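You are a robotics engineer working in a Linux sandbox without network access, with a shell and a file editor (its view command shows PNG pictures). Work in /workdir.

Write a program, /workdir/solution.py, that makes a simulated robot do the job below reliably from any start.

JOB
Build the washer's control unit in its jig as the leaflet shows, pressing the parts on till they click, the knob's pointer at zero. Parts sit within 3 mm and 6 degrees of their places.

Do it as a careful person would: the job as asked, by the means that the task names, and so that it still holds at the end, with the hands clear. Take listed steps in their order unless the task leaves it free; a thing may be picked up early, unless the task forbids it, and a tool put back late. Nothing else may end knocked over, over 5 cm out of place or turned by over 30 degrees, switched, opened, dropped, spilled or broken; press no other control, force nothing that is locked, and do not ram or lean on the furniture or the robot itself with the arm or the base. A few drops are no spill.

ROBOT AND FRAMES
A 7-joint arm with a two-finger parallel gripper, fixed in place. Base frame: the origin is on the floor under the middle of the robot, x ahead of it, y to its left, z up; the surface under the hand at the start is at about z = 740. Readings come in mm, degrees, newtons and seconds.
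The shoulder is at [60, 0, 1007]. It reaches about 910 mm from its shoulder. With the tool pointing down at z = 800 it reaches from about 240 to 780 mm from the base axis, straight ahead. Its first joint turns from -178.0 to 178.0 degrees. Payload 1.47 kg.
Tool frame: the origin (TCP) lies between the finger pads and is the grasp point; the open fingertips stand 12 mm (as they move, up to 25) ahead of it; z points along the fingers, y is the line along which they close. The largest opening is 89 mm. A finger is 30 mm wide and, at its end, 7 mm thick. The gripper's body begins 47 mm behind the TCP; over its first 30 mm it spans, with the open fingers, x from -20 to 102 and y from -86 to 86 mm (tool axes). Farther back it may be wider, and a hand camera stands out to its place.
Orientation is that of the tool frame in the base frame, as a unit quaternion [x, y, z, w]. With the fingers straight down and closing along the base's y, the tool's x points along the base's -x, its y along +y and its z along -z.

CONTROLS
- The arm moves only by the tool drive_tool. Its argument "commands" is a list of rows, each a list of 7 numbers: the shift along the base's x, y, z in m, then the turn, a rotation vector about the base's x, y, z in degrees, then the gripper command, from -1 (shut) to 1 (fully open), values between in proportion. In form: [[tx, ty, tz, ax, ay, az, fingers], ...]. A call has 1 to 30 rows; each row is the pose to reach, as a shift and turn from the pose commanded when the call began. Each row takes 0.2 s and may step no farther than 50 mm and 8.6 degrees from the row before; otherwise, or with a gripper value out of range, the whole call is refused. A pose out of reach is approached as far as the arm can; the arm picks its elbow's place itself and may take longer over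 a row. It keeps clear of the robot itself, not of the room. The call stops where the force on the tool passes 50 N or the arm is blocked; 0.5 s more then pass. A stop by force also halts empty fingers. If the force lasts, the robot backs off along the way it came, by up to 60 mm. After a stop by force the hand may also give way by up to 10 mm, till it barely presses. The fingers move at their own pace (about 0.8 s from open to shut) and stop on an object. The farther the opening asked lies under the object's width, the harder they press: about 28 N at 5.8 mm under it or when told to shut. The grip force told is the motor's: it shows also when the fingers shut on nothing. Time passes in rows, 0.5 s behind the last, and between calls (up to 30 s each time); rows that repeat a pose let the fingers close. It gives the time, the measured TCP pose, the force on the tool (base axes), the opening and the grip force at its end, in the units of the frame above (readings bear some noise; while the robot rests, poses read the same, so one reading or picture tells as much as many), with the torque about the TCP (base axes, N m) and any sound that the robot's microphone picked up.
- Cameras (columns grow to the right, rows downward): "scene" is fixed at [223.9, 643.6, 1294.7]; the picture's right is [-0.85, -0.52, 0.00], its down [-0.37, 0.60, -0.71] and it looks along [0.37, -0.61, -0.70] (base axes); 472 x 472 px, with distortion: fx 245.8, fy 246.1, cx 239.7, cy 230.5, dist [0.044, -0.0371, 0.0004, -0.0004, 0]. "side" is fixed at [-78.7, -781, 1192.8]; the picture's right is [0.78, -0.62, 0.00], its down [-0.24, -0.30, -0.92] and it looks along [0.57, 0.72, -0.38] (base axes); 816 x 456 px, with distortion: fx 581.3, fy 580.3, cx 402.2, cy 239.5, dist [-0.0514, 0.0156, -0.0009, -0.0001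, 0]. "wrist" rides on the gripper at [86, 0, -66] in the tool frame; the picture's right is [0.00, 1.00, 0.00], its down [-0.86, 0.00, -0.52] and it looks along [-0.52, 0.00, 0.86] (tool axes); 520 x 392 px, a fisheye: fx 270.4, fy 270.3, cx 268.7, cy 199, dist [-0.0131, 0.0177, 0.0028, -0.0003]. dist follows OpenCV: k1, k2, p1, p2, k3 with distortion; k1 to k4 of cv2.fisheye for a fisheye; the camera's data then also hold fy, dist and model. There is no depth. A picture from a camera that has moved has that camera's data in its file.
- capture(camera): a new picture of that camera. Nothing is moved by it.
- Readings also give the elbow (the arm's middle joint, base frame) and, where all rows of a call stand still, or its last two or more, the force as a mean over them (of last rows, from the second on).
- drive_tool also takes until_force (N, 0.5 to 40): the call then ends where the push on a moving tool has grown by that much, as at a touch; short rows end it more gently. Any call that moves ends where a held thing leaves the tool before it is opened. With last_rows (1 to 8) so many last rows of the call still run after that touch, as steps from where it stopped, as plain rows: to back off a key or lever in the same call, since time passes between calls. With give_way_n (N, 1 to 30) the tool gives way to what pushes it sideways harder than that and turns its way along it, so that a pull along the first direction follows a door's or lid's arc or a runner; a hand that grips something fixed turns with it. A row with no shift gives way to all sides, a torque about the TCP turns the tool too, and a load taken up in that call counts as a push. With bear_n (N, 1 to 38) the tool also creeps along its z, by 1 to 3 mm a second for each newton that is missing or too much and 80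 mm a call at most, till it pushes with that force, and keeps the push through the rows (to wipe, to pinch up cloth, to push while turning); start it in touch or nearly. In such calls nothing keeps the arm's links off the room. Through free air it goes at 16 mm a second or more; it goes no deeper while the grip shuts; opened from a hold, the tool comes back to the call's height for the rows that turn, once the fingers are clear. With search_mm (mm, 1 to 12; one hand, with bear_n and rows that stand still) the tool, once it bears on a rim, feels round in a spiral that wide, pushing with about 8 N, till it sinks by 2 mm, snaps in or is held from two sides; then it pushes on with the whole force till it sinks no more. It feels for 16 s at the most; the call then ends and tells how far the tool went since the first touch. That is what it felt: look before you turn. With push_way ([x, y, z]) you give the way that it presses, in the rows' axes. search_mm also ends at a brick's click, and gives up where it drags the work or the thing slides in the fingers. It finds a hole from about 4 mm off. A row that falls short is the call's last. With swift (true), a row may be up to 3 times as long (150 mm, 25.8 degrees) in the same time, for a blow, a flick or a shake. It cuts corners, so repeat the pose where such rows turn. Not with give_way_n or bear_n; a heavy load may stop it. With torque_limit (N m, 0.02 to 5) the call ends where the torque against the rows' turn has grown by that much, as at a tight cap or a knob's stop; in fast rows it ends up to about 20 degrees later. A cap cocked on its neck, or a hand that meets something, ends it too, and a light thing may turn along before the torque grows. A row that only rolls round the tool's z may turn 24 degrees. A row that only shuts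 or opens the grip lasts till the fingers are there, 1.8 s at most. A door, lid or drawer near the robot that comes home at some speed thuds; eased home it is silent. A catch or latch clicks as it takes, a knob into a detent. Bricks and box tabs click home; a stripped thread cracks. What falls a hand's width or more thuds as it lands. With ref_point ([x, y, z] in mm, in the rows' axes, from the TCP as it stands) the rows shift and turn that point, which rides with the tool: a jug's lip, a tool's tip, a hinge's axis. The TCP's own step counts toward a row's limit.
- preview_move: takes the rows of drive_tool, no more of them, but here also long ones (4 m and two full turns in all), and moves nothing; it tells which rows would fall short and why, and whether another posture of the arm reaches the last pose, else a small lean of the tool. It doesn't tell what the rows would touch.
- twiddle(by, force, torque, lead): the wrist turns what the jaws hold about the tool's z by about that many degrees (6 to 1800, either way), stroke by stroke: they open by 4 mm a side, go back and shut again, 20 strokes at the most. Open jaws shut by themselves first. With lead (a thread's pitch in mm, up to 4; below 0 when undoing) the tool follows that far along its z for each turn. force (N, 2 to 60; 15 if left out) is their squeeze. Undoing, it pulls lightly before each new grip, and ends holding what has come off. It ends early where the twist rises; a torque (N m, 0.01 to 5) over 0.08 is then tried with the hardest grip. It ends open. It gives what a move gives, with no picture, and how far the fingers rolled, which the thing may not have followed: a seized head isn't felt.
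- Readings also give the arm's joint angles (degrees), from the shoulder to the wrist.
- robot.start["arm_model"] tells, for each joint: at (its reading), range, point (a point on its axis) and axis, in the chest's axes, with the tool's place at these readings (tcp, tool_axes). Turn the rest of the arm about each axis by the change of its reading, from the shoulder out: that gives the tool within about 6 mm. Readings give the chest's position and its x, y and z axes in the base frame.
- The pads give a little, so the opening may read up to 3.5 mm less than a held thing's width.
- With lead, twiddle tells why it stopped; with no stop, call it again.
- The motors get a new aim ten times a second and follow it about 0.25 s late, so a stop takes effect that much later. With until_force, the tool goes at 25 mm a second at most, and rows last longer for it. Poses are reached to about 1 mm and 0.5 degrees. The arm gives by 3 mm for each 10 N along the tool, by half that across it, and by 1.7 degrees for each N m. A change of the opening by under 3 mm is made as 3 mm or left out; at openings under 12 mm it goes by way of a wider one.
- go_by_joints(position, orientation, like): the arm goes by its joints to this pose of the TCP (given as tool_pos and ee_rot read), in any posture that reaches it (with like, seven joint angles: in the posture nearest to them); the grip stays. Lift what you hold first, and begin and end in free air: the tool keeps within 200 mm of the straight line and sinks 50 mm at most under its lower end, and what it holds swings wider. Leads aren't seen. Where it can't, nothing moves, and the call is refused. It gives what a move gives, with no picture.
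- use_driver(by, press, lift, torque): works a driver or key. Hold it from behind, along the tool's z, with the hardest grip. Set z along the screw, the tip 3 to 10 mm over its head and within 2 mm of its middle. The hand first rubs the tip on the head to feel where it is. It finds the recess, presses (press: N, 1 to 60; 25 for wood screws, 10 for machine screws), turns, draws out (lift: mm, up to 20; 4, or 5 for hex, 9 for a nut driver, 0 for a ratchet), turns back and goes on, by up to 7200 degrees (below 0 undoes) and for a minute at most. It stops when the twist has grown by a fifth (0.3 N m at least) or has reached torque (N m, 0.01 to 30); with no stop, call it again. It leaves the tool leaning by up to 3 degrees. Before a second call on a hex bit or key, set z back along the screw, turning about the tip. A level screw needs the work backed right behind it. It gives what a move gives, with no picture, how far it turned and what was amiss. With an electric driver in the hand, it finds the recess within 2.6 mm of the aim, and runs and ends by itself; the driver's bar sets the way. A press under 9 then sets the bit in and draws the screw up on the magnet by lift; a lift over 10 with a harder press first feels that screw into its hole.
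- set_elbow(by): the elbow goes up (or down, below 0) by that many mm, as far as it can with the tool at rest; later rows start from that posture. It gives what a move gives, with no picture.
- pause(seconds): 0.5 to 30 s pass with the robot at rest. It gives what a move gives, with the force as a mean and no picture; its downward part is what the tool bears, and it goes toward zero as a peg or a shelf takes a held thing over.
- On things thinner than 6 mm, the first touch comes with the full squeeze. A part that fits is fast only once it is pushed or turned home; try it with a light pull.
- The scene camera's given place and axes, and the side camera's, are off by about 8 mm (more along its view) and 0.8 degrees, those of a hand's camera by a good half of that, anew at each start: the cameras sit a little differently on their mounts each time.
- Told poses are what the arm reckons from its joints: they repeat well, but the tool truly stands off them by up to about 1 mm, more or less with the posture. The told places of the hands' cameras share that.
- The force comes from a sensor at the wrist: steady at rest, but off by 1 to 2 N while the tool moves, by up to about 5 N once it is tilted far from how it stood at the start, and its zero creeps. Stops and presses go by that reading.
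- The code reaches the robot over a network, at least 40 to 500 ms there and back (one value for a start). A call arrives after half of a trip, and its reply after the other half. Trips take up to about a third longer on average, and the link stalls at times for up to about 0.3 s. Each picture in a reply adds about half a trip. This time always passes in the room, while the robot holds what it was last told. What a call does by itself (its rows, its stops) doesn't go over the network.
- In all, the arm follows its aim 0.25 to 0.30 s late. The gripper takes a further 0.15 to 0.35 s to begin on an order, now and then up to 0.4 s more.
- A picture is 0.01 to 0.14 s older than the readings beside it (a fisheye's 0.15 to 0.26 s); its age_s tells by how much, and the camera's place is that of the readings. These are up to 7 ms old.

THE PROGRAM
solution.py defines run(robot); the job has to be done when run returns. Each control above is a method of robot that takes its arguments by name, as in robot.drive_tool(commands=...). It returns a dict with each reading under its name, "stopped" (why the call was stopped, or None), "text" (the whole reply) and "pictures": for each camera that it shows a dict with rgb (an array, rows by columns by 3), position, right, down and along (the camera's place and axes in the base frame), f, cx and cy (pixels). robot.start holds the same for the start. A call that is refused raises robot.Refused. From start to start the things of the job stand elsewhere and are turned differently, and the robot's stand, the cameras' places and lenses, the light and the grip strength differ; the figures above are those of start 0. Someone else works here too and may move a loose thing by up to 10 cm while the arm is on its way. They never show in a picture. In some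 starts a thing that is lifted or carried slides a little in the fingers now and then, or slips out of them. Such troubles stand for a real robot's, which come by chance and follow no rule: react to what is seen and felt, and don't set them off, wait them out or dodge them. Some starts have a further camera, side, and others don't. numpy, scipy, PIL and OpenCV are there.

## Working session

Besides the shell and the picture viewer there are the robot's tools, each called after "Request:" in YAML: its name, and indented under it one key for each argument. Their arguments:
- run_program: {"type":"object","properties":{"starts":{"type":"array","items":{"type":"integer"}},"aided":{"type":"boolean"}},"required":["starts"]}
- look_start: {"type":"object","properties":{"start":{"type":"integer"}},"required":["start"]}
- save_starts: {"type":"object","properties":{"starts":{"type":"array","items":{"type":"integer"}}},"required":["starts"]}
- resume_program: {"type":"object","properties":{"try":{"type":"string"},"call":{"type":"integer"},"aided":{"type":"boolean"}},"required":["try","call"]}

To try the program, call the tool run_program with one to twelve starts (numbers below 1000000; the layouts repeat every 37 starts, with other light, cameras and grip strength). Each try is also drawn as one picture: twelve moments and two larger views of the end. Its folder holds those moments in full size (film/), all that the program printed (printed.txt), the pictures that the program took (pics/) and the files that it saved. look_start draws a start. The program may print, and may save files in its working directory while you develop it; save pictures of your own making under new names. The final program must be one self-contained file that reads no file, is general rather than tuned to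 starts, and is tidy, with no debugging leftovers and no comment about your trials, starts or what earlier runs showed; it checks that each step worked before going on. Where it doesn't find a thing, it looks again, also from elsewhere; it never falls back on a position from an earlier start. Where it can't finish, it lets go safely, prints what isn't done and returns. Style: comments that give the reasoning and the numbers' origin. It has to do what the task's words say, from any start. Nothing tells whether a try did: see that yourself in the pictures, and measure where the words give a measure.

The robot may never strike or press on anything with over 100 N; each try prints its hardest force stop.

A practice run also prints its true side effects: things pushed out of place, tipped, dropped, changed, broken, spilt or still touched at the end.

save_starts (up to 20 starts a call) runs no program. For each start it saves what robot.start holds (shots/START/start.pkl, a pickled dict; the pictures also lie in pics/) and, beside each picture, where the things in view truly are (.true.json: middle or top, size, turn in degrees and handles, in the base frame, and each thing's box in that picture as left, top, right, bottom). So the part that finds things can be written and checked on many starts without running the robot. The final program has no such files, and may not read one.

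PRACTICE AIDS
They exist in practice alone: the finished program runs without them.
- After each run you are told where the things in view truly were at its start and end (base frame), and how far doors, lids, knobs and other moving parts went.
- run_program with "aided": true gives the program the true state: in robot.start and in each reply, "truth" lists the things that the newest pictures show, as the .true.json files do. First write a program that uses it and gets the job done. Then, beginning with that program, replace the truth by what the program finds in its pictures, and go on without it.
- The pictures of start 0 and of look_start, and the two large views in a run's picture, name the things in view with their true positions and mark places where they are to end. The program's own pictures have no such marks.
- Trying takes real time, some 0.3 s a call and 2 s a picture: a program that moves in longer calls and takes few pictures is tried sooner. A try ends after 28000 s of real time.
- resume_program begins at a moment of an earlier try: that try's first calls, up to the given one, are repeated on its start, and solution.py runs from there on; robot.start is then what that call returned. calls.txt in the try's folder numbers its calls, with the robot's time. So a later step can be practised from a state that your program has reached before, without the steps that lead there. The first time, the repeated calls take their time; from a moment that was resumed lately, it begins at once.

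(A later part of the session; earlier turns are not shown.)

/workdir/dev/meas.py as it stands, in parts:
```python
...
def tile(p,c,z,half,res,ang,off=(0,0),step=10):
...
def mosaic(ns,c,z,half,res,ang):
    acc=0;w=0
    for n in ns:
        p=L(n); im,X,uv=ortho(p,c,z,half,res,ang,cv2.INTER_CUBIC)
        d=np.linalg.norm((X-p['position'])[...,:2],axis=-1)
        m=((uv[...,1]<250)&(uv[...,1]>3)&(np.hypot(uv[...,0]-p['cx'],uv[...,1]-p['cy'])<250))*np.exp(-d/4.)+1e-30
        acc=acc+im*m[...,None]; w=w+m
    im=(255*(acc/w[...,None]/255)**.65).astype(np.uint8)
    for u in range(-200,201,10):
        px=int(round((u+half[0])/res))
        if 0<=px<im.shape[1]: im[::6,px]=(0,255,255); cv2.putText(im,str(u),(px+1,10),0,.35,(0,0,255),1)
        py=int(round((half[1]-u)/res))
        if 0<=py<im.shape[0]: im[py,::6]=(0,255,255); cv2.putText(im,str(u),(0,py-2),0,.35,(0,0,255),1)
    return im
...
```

View /workdir/tmp/a.png

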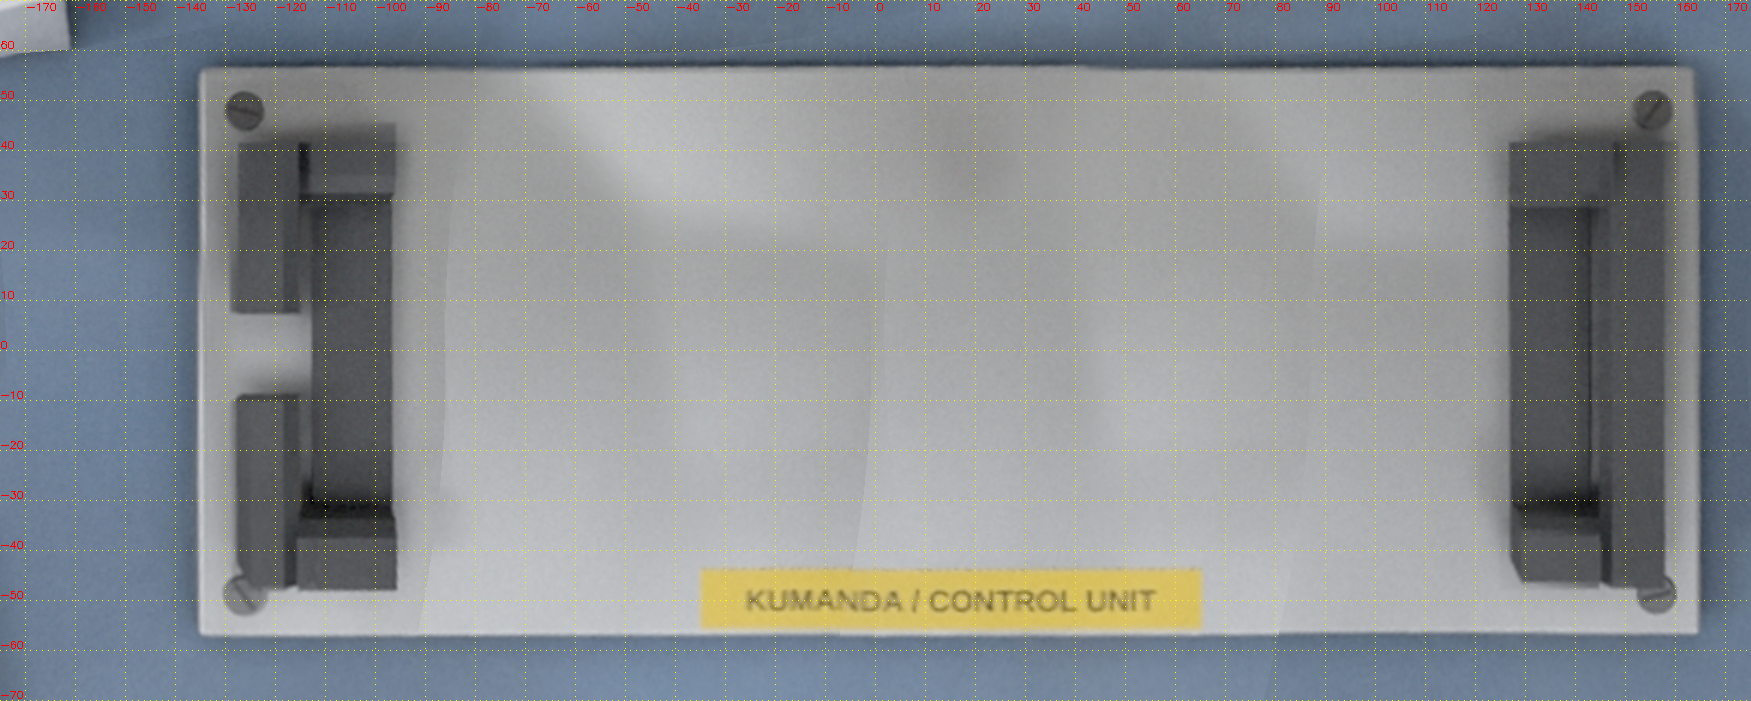

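```bash
cd /workdir && mkdir -p src && cat > src/a_head.py <<'E'
import numpy as np
import cv2
from scipy.spatial.transform import Rotation

E
cat > src/b_geom.py <<'E'

# ---------------------------------------------------------------- geometry
# Poses are 4 x 4 matrices, lengths are in mm and angles in degrees.

UP = np.array([0.0, 0.0, 1.0])


def turn(vector):
    """The rotation matrix of a rotation vector."""
    return cv2.Rodrigues(np.radians(np.array(vector, float)))[0]


def turn_of(matrix):
    """The rotation vector of a rotation matrix."""
    return Rotation.from_matrix(matrix[:3, :3]).as_rotvec(degrees=True)


def pose(position=(0, 0, 0), rotation=None):
    out = np.eye(4)
    out[:3, 3] = position
    if rotation is not None:
        out[:3, :3] = rotation
    return out


def shift(x=0.0, y=0.0, z=0.0):
    return pose((x, y, z))


def spin(x=0.0, y=0.0, z=0.0):
    return pose(rotation=turn((x, y, z)))


def flat(x, y, z, yaw=0.0):
    return pose((x, y, z), turn((0, 0, yaw)))


def inverse(frame):
    return pose(-frame[:3, :3].T @ frame[:3, 3], frame[:3, :3].T)


def apply(frame, points):
    return np.asarray(points, float) @ frame[:3, :3].T + frame[:3, 3]


def nudged(frame, step):
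    """The frame shifted by step[:3] and turned by step[3:], in its own axes."""
    return frame @ pose(step[:3], turn(step[3:6]))


def wrap(angle, period=360.0):
    return (angle + period / 2) % period - period / 2


def heading(vector):
    return float(np.degrees(np.arctan2(vector[1], vector[0])))


def direction(yaw):
    return np.array([np.cos(np.radians(yaw)), np.sin(np.radians(yaw)), 0.0])


def yaw_of(frame):
    return heading(frame[:3, 0])


def angle_between(a, b):
    return float(np.degrees(np.arccos(np.clip(np.dot(a, b), -1, 1))))


def gap(a, b):
    """The distance of two poses, seen from above."""
    return float(np.linalg.norm(a[:2, 3] - b[:2, 3]))

E
cat > src/c_shape.py <<'E'

# ---------------------------------------------------------------- shapes

class Shape:
    """A rigid thing as the camera sees it: its edges, and the solids that hide them."""

    def __init__(self, spacing=1.0):
        self.spacing = spacing
        self.points, self.tangents, self.flanks = [], [], []
        self.boxes, self.drums = [], []

    def line(self, a, b):
        a, b = np.array(a, float), np.array(b, float)
        length = np.linalg.norm(b - a)
        count = max(2, int(length / self.spacing))
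        # Corners are blurred in a picture, so the samples keep 0.8 mm off them.
        along = np.linspace(0.8, length - 0.8, count)[:, None] / length
        self.points.append(a + along * (b - a))
        self.tangents.append(np.tile((b - a) / length, (count, 1)))
        return self

    def outline(self, corners, z):
        for a, b in zip(corners, corners[1:] + corners[:1]):
            self.line((*a, z), (*b, z))
        return self

    def rectangle(self, x, y, length, width, z):
        return self.outline([(x + i * length / 2, y + j * width / 2) for i, j in CORNERS], z)

    def circle(self, x, y, diameter, z):
        count = max(16, int(np.pi * diameter / self.spacing))
        a = np.linspace(0, 2 * np.pi, count, endpoint=False)
        self.points.append(np.c_[x + diameter / 2 * np.cos(a), y + diameter / 2 * np.sin(a), 0 * a + z])
        self.tangents.append(np.c_[-np.sin(a), np.cos(a), 0 * a])
        return self

    def solid(self, x, y, length, width, low, high):
        self.boxes.append([[x - length / 2, y - width / 2, low], [x + length / 2, y + width / 2, high]])
        return self

    def box(self, x, y, length, width, low, high, foot=True):
        self.rectangle(x, y, length, width, high)
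        if foot:
            self.rectangle(x, y, length, width, low)
        if high - low > 4:
            for i, j in CORNERS:
                corner = (x + i * length / 2, y + j * width / 2)
                self.line((*corner, low), (*corner, high))
        return self.solid(x, y, length, width, low, high)

    def drum(self, x, y, diameter, low, high, foot=True):
        self.circle(x, y, diameter, high)
        if foot:
            self.circle(x, y, diameter, low)
        self.flanks.append((x, y, diameter / 2, low, high))
        self.drums.append((x, y, diameter / 2, low, high))
        return self

    def hides(self, eye, points, margin=-0.15):
        """Which of the points the solids, grown by the margin, hide from the eye."""
        ray = points - eye
        ray = np.where(np.abs(ray) < 1e-9, 1e-9, ray)
        hidden = np.zeros(len(points), bool)
        for low, high in self.boxes:
            a, b = (np.array(low) - margin - eye) / ray, (np.array(high) + margin - eye) / ray
            enter, leave = np.minimum(a, b).max(1), np.maximum(a, b).min(1)
            hidden |= (enter < leave) & (enter < 1) & (leave > 0)
        for x, y, radius, low, high in self.drums:
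            off = eye[:2] - (x, y)
            square = (ray[:, :2] ** 2).sum(1)
            middle = -(ray[:, :2] @ off) / square
            spread = middle ** 2 - (off @ off - (radius + margin) ** 2) / square
            half = np.sqrt(np.maximum(spread, 0))
            a, b = (low - margin - eye[2]) / ray[:, 2], (high + margin - eye[2]) / ray[:, 2]
            enter = np.maximum(middle - half, np.minimum(a, b))
            leave = np.minimum(middle + half, np.maximum(a, b))
            hidden |= (spread > 0) & (enter < leave) & (enter < 1) & (leave > 0)
        return hidden

    def edges(self, eye):
        """The points, tangents and edge numbers of what the eye sees."""
        points, tangents = list(self.points), list(self.tangents)
        for x, y, radius, low, high in self.flanks:
            distance = np.hypot(eye[0] - x, eye[1] - y)
            if distance > 1.5 * radius and high - low > 2:
                z = np.linspace(low + 0.8, high - 0.8, max(2, int((high - low) / self.spacing)))
                for side in (-1, 1):
                    a = np.arctan2(eye[1] - y, eye[0] - x) + side * np.arccos(radius / distance)
                    points.append(np.c_[0 * z + x + radius * np.cos(a), 0 * z + y + radius * np.sin(a), z])
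                    tangents.append(np.tile(UP, (len(z), 1)))
        number = np.concatenate([np.full(len(p), i) for i, p in enumerate(points)])
        points, tangents = np.vstack(points), np.vstack(tangents)
        seen = ~self.hides(eye, points)
        return points[seen], tangents[seen], number[seen]


CORNERS = ((-1, -1), (1, -1), (1, 1), (-1, 1))

E
cat > src/d_view.py <<'E'

# ---------------------------------------------------------------- pictures

# How far the fingertips stand ahead of the TCP at each opening, found by
# touching the bench with them.
TIP_DEPTH = ((0, 8, 18, 31, 44, 58, 71, 89), (24.5, 25.0, 25.3, 24.9, 23.9, 21.7, 18.5, 12.3))


def tip_depth(opening):
    return float(np.interp(opening, *TIP_DEPTH))


def finger_solids(opening):
    """The fingers and their links in the tool frame (30 mm wide, 7 mm thick at the end)."""
    tip, solids = tip_depth(opening), Shape()
    for side in (-1, 1):
        solids.solid(0, side * (opening / 2 + 4), 30, 8, tip - 60, tip)
        solids.solid(0, side * (opening / 2 + 20), 38, 32, -70, tip - 42)
    return solids.solid(0, 0, 76, 170, -110, -47)


class View:
    """A picture of the wrist camera, with the tool's pose and opening at that time."""

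    def __init__(self, picture, tool, opening, mount):
        self.rgb = picture['rgb']
        # The square root evens out the grain between dark and bright parts.
        self.tones = cv2.GaussianBlur(np.sqrt(self.rgb.astype(np.float32) + 6) * 16, (0, 0), 0.6)
        self.focal = np.array([picture['f'], picture['fy']])
        self.centre = np.array([picture['cx'], picture['cy']])
        self.dist = np.array(picture['dist'], float)
        axes = np.stack([picture[name] for name in ('right', 'down', 'along')], 1)
        self.told = pose(picture['position'], Rotation.from_matrix(axes).as_matrix())
        self.tool, self.opening = tool, opening
        self.fingers = finger_solids(opening)
        self.remount(mount)

    def remount(self, mount):
        """Corrects the told camera pose by the mounting error."""
        self.camera = self.told @ mount
        self.eye = self.camera[:3, 3]

    def bend(self, angle):
        square = angle ** 2
        return angle * (1 + square * np.polyval(self.dist[::-1], square))

    def project(self, points, camera=None):
        camera = self.camera if camera is None else camera
        local = (points - camera[:3, 3]) @ camera[:3, :3]
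        off_axis = np.hypot(local[..., 0], local[..., 1]) + 1e-9
        scale = self.bend(np.minimum(np.arctan2(off_axis, local[..., 2]), 1.5)) / off_axis
        return self.centre + self.focal * local[..., :2] * scale[..., None]

    def rays(self, pixels):
        local = (np.asarray(pixels, float) - self.centre) / self.focal
        bent = np.linalg.norm(local, axis=-1, keepdims=True) + 1e-9
        angle = bent
        for _ in range(6):
            angle = angle + bent - self.bend(angle)
        return np.concatenate([local / bent * np.sin(angle), np.cos(angle)], -1) @ self.camera[:3, :3].T

    def on_level(self, pixels, z):
        rays = self.rays(pixels)
        return self.eye + rays * (z - self.eye[2]) / np.minimum(rays[..., 2:], -1e-3)

    def inside(self, pixels, border=5):
        """Whether pixels lie in the picture and in the lens's image circle."""
        rows, columns = self.rgb.shape[:2]
        u, v = pixels[..., 0], pixels[..., 1]
        return ((u > border) & (u < columns - 1 - border) & (v > border) & (v < rows - 1 - border)
                & (np.hypot(u - columns / 2, v - rows / 2) < 0.53 * columns - border))

    def shows(self, points, margin=1.5):
        to_tool = inverse(self.tool)
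        return self.inside(self.project(points)) & ~self.fingers.hides(
            apply(to_tool, self.eye), apply(to_tool, points), margin)

    def sample(self, pixels, image=None):
        pixels = pixels.astype(np.float32)
        return cv2.remap(self.tones if image is None else image, pixels[..., 0], pixels[..., 1],
                         cv2.INTER_LINEAR, borderMode=cv2.BORDER_REPLICATE)


class Edges:
    """A shape's edges as predicted in one view, and where the picture really has them."""

    STEP = 0.5      # pixels between the samples across an edge
    FAINT = 3.0     # tone steps per pixel that grain and soft shadows reach

    def __init__(self, view, shape, frame, reach, covers=(), margin=1.5):
        points, tangents, number = shape.edges(apply(inverse(frame), view.eye))
        world = apply(frame, points)
        seen = view.shows(world, margin)
        for cover, where in covers:
            to_cover = inverse(where)
            seen &= ~cover.hides(apply(to_cover, view.eye), apply(to_cover, world), 1.0)
        pixels = view.project(world)
        along = (view.project(world + 0.1 * tangents @ frame[:3, :3].T) - pixels) * 10
        stretch = np.linalg.norm(along, axis=1)
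        # An edge that points at the camera shrinks to nothing and tells nothing.
        scale = view.focal[0] / np.linalg.norm(world - view.eye, axis=1)
        seen &= stretch > 0.25 * scale
        self.view, self.points, self.number = view, points[seen], number[seen]
        self.normals = along[seen, ::-1] / stretch[seen, None] * (1, -1)
        self.pixels = pixels[seen]
        self.offset = self.weight = self.strength = np.zeros(len(self.points))
        if len(self.points):
            self.search(reach, np.minimum(1, stretch[seen] / scale[seen]))

    def search(self, reach, foreshortening):
        across = np.arange(-reach - 1, reach + 1.01, self.STEP)
        profile = self.view.sample(self.pixels[:, None] + across[None, :, None] * self.normals[:, None])
        slope = profile[:, 2:] - profile[:, :-2]
        across = across[1:-1]
        # Averaging with the neighbours on the same edge lifts faint edges out of the grain.
        total, count = slope.copy(), np.ones(len(slope))
        for k in (1, 2):
            near = np.linalg.norm(self.pixels[k:] - self.pixels[:-k], axis=1) < 12
            same = (self.number[k:] == self.number[:-k]) & near
            total[k:] += slope[:-k] * same[:, None, None]
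            total[:-k] += slope[k:] * same[:, None, None]
            count[k:] += same
            count[:-k] += same
        slope = total / count[:, None, None]
        # Shadows change the brightness alone, so a change of colour counts double.
        grey = slope.mean(2, keepdims=True)
        size = np.sqrt((grey[..., 0] ** 2) + 4 * ((slope - grey) ** 2).mean(2))
        inner = size[:, 1:-1]
        peak = (inner >= size[:, :-2]) & (inner >= size[:, 2:])
        merit = peak * inner / (inner + 2 * self.FAINT) * np.exp(-0.5 * (across[1:-1] / (0.8 * reach)) ** 2)
        best, row = merit.argmax(1) + 1, np.arange(len(size))
        left, middle, right = size[row, best - 1], size[row, best], size[row, best + 1]
        fraction = np.clip(0.5 * (left - right) / np.minimum(left - 2 * middle + right, -1e-6), -0.5, 0.5)
        self.offset = across[best] + fraction * self.STEP
        self.strength = middle * (merit.max(1) > 0)
        self.weight = foreshortening * self.strength ** 2 / (self.strength ** 2 + (1.5 * self.FAINT) ** 2)

    def misses(self, frame, camera=None):
        """How many pixels the edges of the shape at this frame lie off those found."""
        pixels = self.view.project(apply(frame, self.points), camera)
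        return ((pixels - self.pixels) * self.normals).sum(1) - self.offset

    def support(self, frame):
        """For each sample, how well (0 to 1) the picture bears the edge out."""
        clear = self.strength ** 2 / (self.strength ** 2 + self.FAINT ** 2)
        return clear * np.exp(-0.5 * (self.misses(frame) / 0.9) ** 2)


def robust_step(misses, weight, state, spread, softness):
    """Gauss-Newton on edge misses: outliers fade out, and the spread holds the state near zero."""
    base = misses(state)
    probes = np.eye(len(state)) * 0.01
    slopes = np.stack([(misses(state + probe) - base) / 0.01 for probe in probes], 1)
    step = np.zeros(len(state))
    for _ in range(4):
        trust = weight / (1 + ((base + slopes @ step) / softness) ** 2) ** 2
        normal = slopes.T @ (slopes * trust[:, None]) + np.diag(1 / spread ** 2)
        step = -np.linalg.solve(normal, slopes.T @ (trust * base) + state / spread ** 2)
    return state + step

E
cat > dev/core.py <<'E'
import glob,pickle,sys,os,json,time
for _f in sorted(glob.glob('/workdir/src/[a-y]_*.py')): exec(compile(open(_f).read(),_f,'exec'))
np.set_printoptions(precision=2,suppress=True,linewidth=170)
def loadview(f,mount=np.eye(4)):
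    d=pickle.load(open(f,'rb'))
    return View(d['pic'],pose(d['tool_pos'],Rotation.from_quat(d['ee_rot']).as_matrix()),d['w'],mount)
def draw(v,es,frames,k=4,pad=15,full=False):
    px=np.vstack([e.pixels for e in es if len(e.pixels)])
    lo=np.maximum(px.min(0).astype(int)-pad,0); hi=np.minimum(px.max(0).astype(int)+pad,v.rgb.shape[1::-1])
    if full: lo=np.zeros(2,int); hi=np.array(v.rgb.shape[1::-1])
    im=(255*(v.rgb[lo[1]:hi[1],lo[0]:hi[0],::-1]/255.)**.65).astype(np.uint8)
    im=cv2.resize(im,None,fx=k,fy=k,interpolation=cv2.INTER_CUBIC)
    for e,f in zip(es,frames):
        if not len(e.points): continue
        for p,s in zip(v.project(apply(f,e.points)),e.support(f)):
            q=((p-lo+.5)*k-.5).round().astype(int); cv2.circle(im,tuple(q.tolist()),1,(0,int(255*s),int(255*(1-s))),-1)
    return im
def sheet(ims,f,w=1600,h=None):
    if h: ims=[cv2.resize(i,(max(1,int(i.shape[1]*h/i.shape[0])),h),interpolation=cv2.INTER_AREA) for i in ims]
    rows=[[]]
    for i in ims:
        if rows[-1] and sum(j.shape[1] for j in rows[-1])+i.shape[1]>w: rows.append([])
        rows[-1].append(i)
    W=max(sum(j.shape[1] for j in r) for r in rows); out=[]
    for r in rows:
        H=max(j.shape[0] for j in r); a=np.zeros((H,W,3),np.uint8); x=0
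        for j in r: a[:j.shape[0],x:x+j.shape[1]]=j; x+=j.shape[1]
        out.append(a)
    cv2.imwrite(f,np.vstack(out))
E
cat > dev/dims.py <<'E'
from core import *
from scipy.optimize import least_squares
X=np.array([-3.58247976,0.96017404,6.78261879,0.43340035,0.06538926,0.14228276])
MOUNT0=nudged(np.eye(4),X)
def fitdims(make,d0,views,frame,free=(0,1,5),reaches=(4,3,2,2,1.5),perview=.3,show=None,dsig=2.,sel=None,k=3):
    keys=list(d0); d=np.array([d0[k] for k in keys],float); d00=d.copy(); nv=len(views)
    dv=np.zeros((nv,3)); free=list(free)
    for reach in reaches:
        sh=make(**dict(zip(keys,d)))
        es=[Edges(v,sh,shift(*o)@frame,reach) for v,o in zip(views,dv)]
        # point motion per dimension
        dP=[]
        for v,e,o in zip(views,es,dv):
            eye=apply(inverse(shift(*o)@frame),v.eye); rows=[]
            def allp(s):
                b,dr=s.boxes,s.drums; s.boxes,s.drums=[],[]; r=s.edges(eye); s.boxes,s.drums=b,dr; return r
            P0,_,N0=allp(sh)
            idx=np.array([np.argmin(np.abs(P0-p).sum(1)+1e3*(N0!=n)) for p,n in zip(e.points,e.number)],int)
            for i in range(len(d)):
                for eps in (1e-4,-1e-4):
                    dd=d.copy(); dd[i]+=eps; P1=allp(make(**dict(zip(keys,dd))))[0]
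                    if len(P1)==len(P0): break
                rows.append((P1-P0)[idx]/eps if len(P1)==len(P0) else P0[idx]*0)
            dP.append(np.array(rows))
        def mis(x):
            st=np.zeros(6); st[free]=x[:len(free)]; f=nudged(frame,st); dd=x[len(free):len(free)+len(d)]+d00-d; o=x[len(free)+len(d):].reshape(nv,3); out=[]
            for e,D,oo in zip(es,dP,o):
                if not len(e.points): continue
                P=e.points; e.points=P+np.tensordot(dd,D,1); out.append(e.misses(shift(*oo)@f)); e.points=P
            return np.concatenate(out)
        w=np.concatenate([e.weight for e in es])
        x=robust_step(mis,w,np.r_[np.zeros(len(free)),d-d00,dv.ravel()],np.r_[[10]*len(free),[dsig]*len(d),[perview/5,perview/5,perview/10]*nv],reach/2.5)
        st=np.zeros(6); st[free]=x[:len(free)]; frame=nudged(frame,st); d=d00+x[len(free):len(free)+len(d)]; dv=x[len(free)+len(d):].reshape(nv,3)
    print(frame[:3,3],round(yaw_of(frame),2),{k:round(float(v),2) for k,v in zip(keys,d)},'dv',np.abs(dv).mean(0))
    sh=make(**dict(zip(keys,d)))
    ims=[]
    for i,(v,o) in enumerate(zip(views,dv)):
        if sel is not None and i not in sel: continue
        f=shift(*o)@frame; e=Edges(v,sh,f,2)
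        if len(e.points): ims.append(draw(v,[e],[f],k))
    return ims
def V(run,n,ks): return [loadview(f'runs/{run}/{n}_{k}.pkl',MOUNT0) for k in ks if os.path.exists(f'runs/{run}/{n}_{k}.pkl')]
E
cat > tmp/d1.py <<'E'
import sys; sys.path.insert(0,'dev')
from dims import *
def board(L,W,t,ph,d,sw,ll,lw,kl,kw,tl,tw,th,xc,xs,xt,xl,xb,xk,pk):
    s=Shape(1.5); s.outline([(-L/2,-W/2),(L/2,-W/2),(L/2,W/2),(-L/2+8,W/2),(-L/2,W/2-8)],t)
    s.drum(xc,0,d,t,ph).drum(xb,0,d,t,ph).box(xs,0,sw,sw,t,ph).box(xl,0,ll,lw,t,ph).box(xt,0,tl,tw,t,th)
    for k in range(3): s.box(xk+k*pk,0,kl,kw,t,ph)
    return s
a=fitdims(board,dict(L=246,W=46,t=1.6,ph=6,d=7,sw=11,ll=30,lw=9,kl=7,kw=11,tl=20,tw=22,th=19.6,xc=-108,xs=-74,xt=-42,xl=0,xb=38,xk=62,pk=24),V('006_start0','brd',range(11)),flat(633.5,288,740,-89.7),sel=(5,))
def fas(L,W,h,rd,rh,hd,wl,ww,pl,pw,cd,pd,ph,x0,x1,x2,p,xw):
    s=Shape(1.5); s.box(0,0,L,W,0,h); s.drum(x1,0,rd,h,rh,False); s.drums=[]; s.circle(x1,0,hd,h); s.rectangle(xw,0,wl,ww,rh); s.rectangle(xw,0,pl,pw,rh)
    for x in [x0]+[x2+p*k for k in range(4)]: s.circle(x,0,cd+.8,h).circle(x,0,cd-.8,h).drum(x,0,pd,h,ph,False)
    return s
a+=fitdims(fas,dict(L=259,W=59,h=19.3,rd=33,rh=24,hd=11,wl=39,ww=17,pl=43,pw=21,cd=17.4,pd=5,ph=26.5,x0=-114,x1=-74,x2=46,p=22,xw=0),V('006_start0','fas',range(11)),flat(520.5,348.5,740,-77.6),sel=(5,))
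def jig(L,W,t,ll,lw,ly,sx,sy,sd,h,e0,e1,ey,n,c0,c1,cy,p0,p1,ph):
    s=Shape(2); s.rectangle(0,0,L,W,t).rectangle(0,ly,ll,lw,t)
    for i,j in CORNERS: s.circle(i*sx,j*sy,sd,t+1)
    s.box((e0+e1)/2,0,e1-e0,2*ey,t,h)
    for j in(-1,1):
        s.box(-(e0+e1)/2,j*(ey+n)/2,e1-e0,ey-n,t,h)
        s.box(j*(p0+p1)/2,0,p1-p0,2*cy,t,ph)
        for i in (-1,1): s.box(i*(c0+c1)/2,j*(ey+cy)/2,c1-c0,ey-cy,t,h)
    return s
a+=fitdims(jig,dict(L=299,W=113,t=8,ll=100,lw=12,ly=-50,sx=141,sy=48,sd=8,h=20,e0=130,e1=142,ey=42,n=8,c0=111.5,c1=128,cy=30,p0=111.5,p1=127.5,ph=12),V('006_start0','jig',range(11)),flat(456,40.3,740,-90),sel=(4,6),reaches=(6,5,4,3,2,2))
sheet(a,'tmp/a.png',w=1700)
E
python3 tmp/d1.py
```

```text
[633.49 288.   740.  ] -89.48 {'L': 245.28, 'W': 45.77, 't': 1.37, 'ph': 5.13, 'd': 7.35, 'sw': 12.09, 'll': 32.1, 'lw': 10.11, 'kl': 8.16, 'kw': 12.03, 'tl': 22.98, 'tw': 21.71, 'th': 19.12, 'xc': -108.77, 'xs': -73.76, 'xt': -41.4, 'xl': 0.12, 'xb': 38.07, 'xk': 62.17, 'pk': 23.94} dv [0.06 0.03 0.01]
[520.65 348.71 740.  ] -77.57 {'L': 258.96, 'W': 59.09, 'h': 18.9, 'rd': 32.0, 'rh': 23.07, 'hd': 10.47, 'wl': 39.21, 'ww': 17.01, 'pl': 42.44, 'pw': 20.14, 'cd': 17.08, 'pd': 3.49, 'ph': 26.04, 'x0': -113.95, 'x1': -73.17, 'x2': 46.17, 'p': 22.01, 'xw': 0.15} dv [0.1  0.06 0.02]
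[455.63  40.15 740.  ] -89.9 {'L': 299.41, 'W': 113.95, 't': 7.09, 'll': 99.98, 'lw': 11.88, 'ly': -49.72, 'sx': 140.93, 'sy': 48.21, 'sd': 8.07, 'h': 19.11, 'e0': 130.4, 'e1': 142.18, 'ey': 42.11, 'n': 8.07, 'c0': 112.33, 'c1': 130.34, 'cy': 29.45, 'p0': 112.18, 'p1': 128.04, 'ph': 10.05} dv [0.09 0.14 0.02]
```

View /workdir/tmp/a.png

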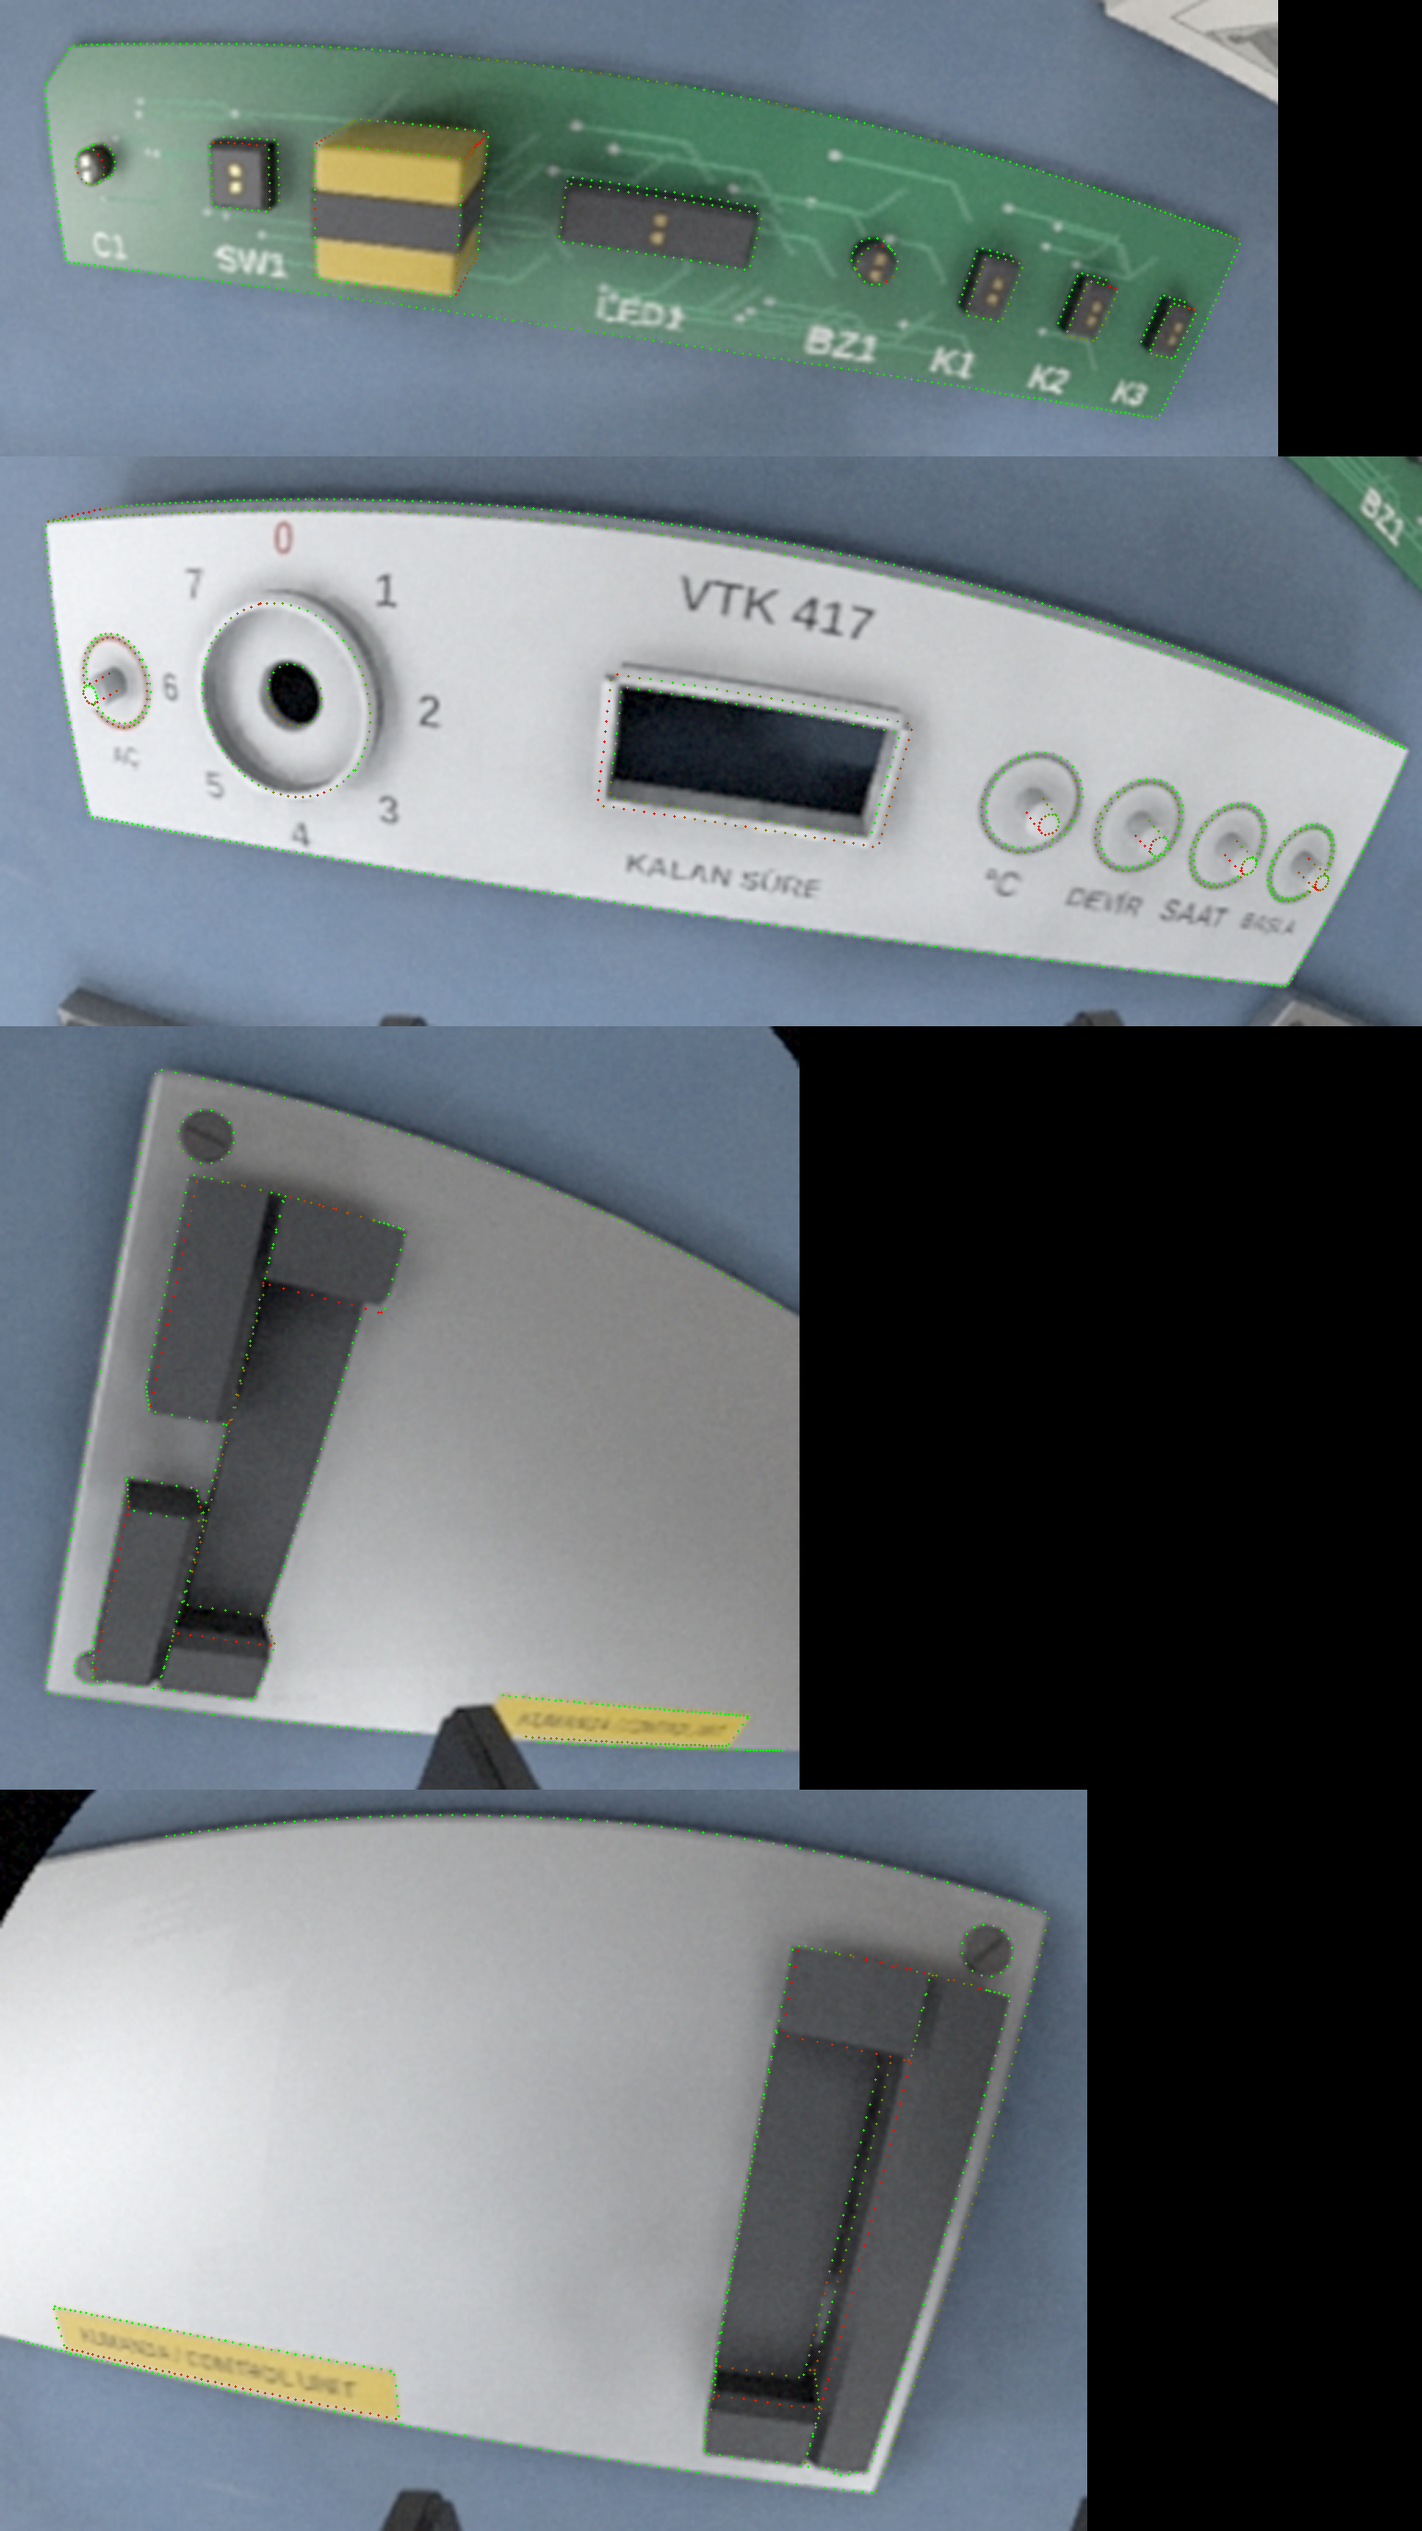

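```bash
cd /workdir && sed -i 's/^MOUNT0=.*/X[1]+=.8*.5189; X[2]-=.8*.8548\nMOUNT0=nudged(np.eye(4),X)/' dev/dims.py && cat > tmp/d2.py <<'E'
import sys; sys.path.insert(0,'dev')
from dims import *
def hou(L,W,h,l1,w1,h1,l2,w2,tl,tw,t0,t1,r1,r2,rw,rh):
    s=Shape(2); s.box(0,0,L,W,0,h); s.boxes=[]; s.rectangle(0,0,l1,w1,h1).rectangle(0,0,l2,w2,h1); s.box(-L/2-tl/2,0,tl,tw,t0,t1)
    s.solid(0,0,L,W,0,3)
    for j in(-1,1): s.solid(0,j*(W/2-2.5),L,5,0,h).solid(j*(L/2-2.5),0,5,W,0,h).solid(0,j*(w1+w2)/4,l1,(w1-w2)/2,0,h1).solid(j*(l1+l2)/4,0,(l1-l2)/2,w1,0,h1)
    for x in (-r1,-r2,r2,r1):
        for k in(-1,1): s.line((x+k*rw/2,-21,rh),(x+k*rw/2,21,rh))
    return s
a=fitdims(hou,dict(L=259,W=59,h=12,l1=251,w1=51,h1=16,l2=247,w2=47,tl=19,tw=12,t0=2,t1=10,r1=111,r2=40,rw=6,rh=7),V('006_start0','hou',range(11)),flat(369+1.5,383-9.3,740,-81),sel=(4,6),reaches=(5,4,3,2,2),k=3)
R='005_start0'
def cyl(d,h): return Shape(1).drum(0,0,d,0,h)
def cyl2(d,h,d2): return Shape(1).drum(0,0,d,0,h-1).circle(0,0,d2,h)
def box(L,W,h): return Shape(1).box(0,0,L,W,0,h)
b=[]
kw=dict(sel=(1,),k=3,perview=.5,dsig=1.)
b+=fitdims(cyl2,dict(d=16,h=18,d2=12),V(R,'cap',range(3)),flat(289,-95,740),free=(0,1),**kw)
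b+=fitdims(lambda d,h,d2:cyl(d,h).circle(0,0,d2,h),dict(d=13,h=15,d2=3),V(R,'buz',range(3)),flat(374,-265,740),free=(0,1),**kw)
b+=fitdims(cyl2,dict(d=14,h=12,d2=12),V(R,'red',range(3)),flat(431,-166,740),free=(0,1),**kw)
b+=fitdims(cyl2,dict(d=14,h=12,d2=12),V(R,'grey',range(3)),flat(582,-118,740),free=(0,1),**kw)
b+=fitdims(lambda d,h,d2,y,l,w:cyl2(d,h,d2).rectangle(0,y,w,l,h),dict(d=27,h=24,d2=24,y=7,l=10,w=2.4),V(R,'knob',range(3)),flat(459,-219,740,119),**kw)
b+=fitdims(lambda d,h,d2:cyl(d,h).circle(0,0,d2,h),dict(d=44,h=9,d2=36),V(R,'ring',range(3)),flat(314,-34,740),free=(0,1),**kw)
b+=fitdims(box,dict(L=15,W=19,h=17),V(R,'rel2',range(3)),flat(512,-169,740,64),**kw)
def disp(L,W,h,x1,x2,dl,dw):
    s=box(L,W,h)
    for x in(-x2,-x1,x1,x2): s.rectangle(x,0,dl,dw,h)
    return s
b+=fitdims(disp,dict(L=44,W=22,h=17,x1=5,x2=14,dl=6.5,dw=12,),V(R,'disp',range(3)),flat(331,-402,740,121),**kw)
b+=fitdims(lambda L,W,h,l,w:box(L,W,h).rectangle(0,0,l,w,h),dict(L=50,W=28,h=9,l=39,w=17),V(R,'bez',range(3)),flat(443,-296,740,-121),**kw)
def sel(W,h,d,H,d2): return Shape(1).box(0,0,W,W,0,h).drum(0,0,d,h,H,False).circle(0,0,d2,h+.5)
v=V(R,'sel',range(3))
for yaw in (-52,):
  b+=fitdims(sel,dict(W=22,h=13,d=6,H=36,d2=13),v,flat(383,-198,751,yaw)@spin(y=90)@shift(z=-18),free=(1,2,3),reaches=(8,6,4,3,2),sel=(0,1,2),k=3,dsig=1)
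sheet(a+b,'tmp/a.png',w=1750)
E
python3 tmp/d2.py
```

```text
[370.48 373.15 740.  ] -80.93 {'L': 259.47, 'W': 59.44, 'h': 10.37, 'l1': 251.25, 'w1': 51.59, 'h1': 16.41, 'l2': 247.45, 'w2': 48.14, 'tl': 18.97, 'tw': 12.79, 't0': 1.51, 't1': 9.33, 'r1': 112.03, 'r2': 40.05, 'rw': 5.9, 'rh': 5.89} dv [0.06 0.04 0.01]
[289.16 -95.54 740.  ] 0.0 {'d': 16.07, 'h': 17.49, 'd2': 12.23} dv [0.09 0.06 0.01]
[ 374.6  -265.58  740.  ] 0.0 {'d': 12.56, 'h': 14.62, 'd2': 2.76} dv [0.06 0.01 0.  ]
[ 431.6  -165.51  740.  ] 0.0 {'d': 14.13, 'h': 10.62, 'd2': 13.97} dv [0.11 0.08 0.  ]
[ 582.79 -118.04  740.  ] 0.0 {'d': 14.08, 'h': 10.77, 'd2': 14.07} dv [0.01 0.08 0.  ]
[ 459.49 -219.81  740.  ] 119.07 {'d': 27.22, 'h': 23.24, 'd2': 24.08, 'y': 7.14, 'l': 9.87, 'w': 2.22} dv [0.04 0.01 0.  ]
[315.17 -34.26 740.  ] 0.0 {'d': 43.49, 'h': 8.74, 'd2': 35.41} dv [0.03 0.06 0.01]
[ 513.05 -168.75  740.  ] 64.25 {'L': 15.07, 'W': 19.11, 'h': 16.68} dv [0.05 0.09 0.  ]
[ 331.32 -402.82  740.  ] 121.06 {'L': 43.59, 'W': 21.71, 'h': 16.97, 'x1': 5.02, 'x2': 13.85, 'dl': 6.23, 'dw': 12.43} dv [0.09 0.19 0.01]
[ 443.96 -296.52  740.  ] -121.26 {'L': 49.84, 'W': 27.61, 'h': 8.88, 'l': 38.25, 'w': 16.32} dv [0.2  0.05 0.01]
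[ 372.27 -184.07  751.  ] -52.0 {'W': 21.93, 'h': 13.92, 'd': 5.73, 'H': 34.91, 'd2': 12.79} dv [0.04 0.06 0.01]
```

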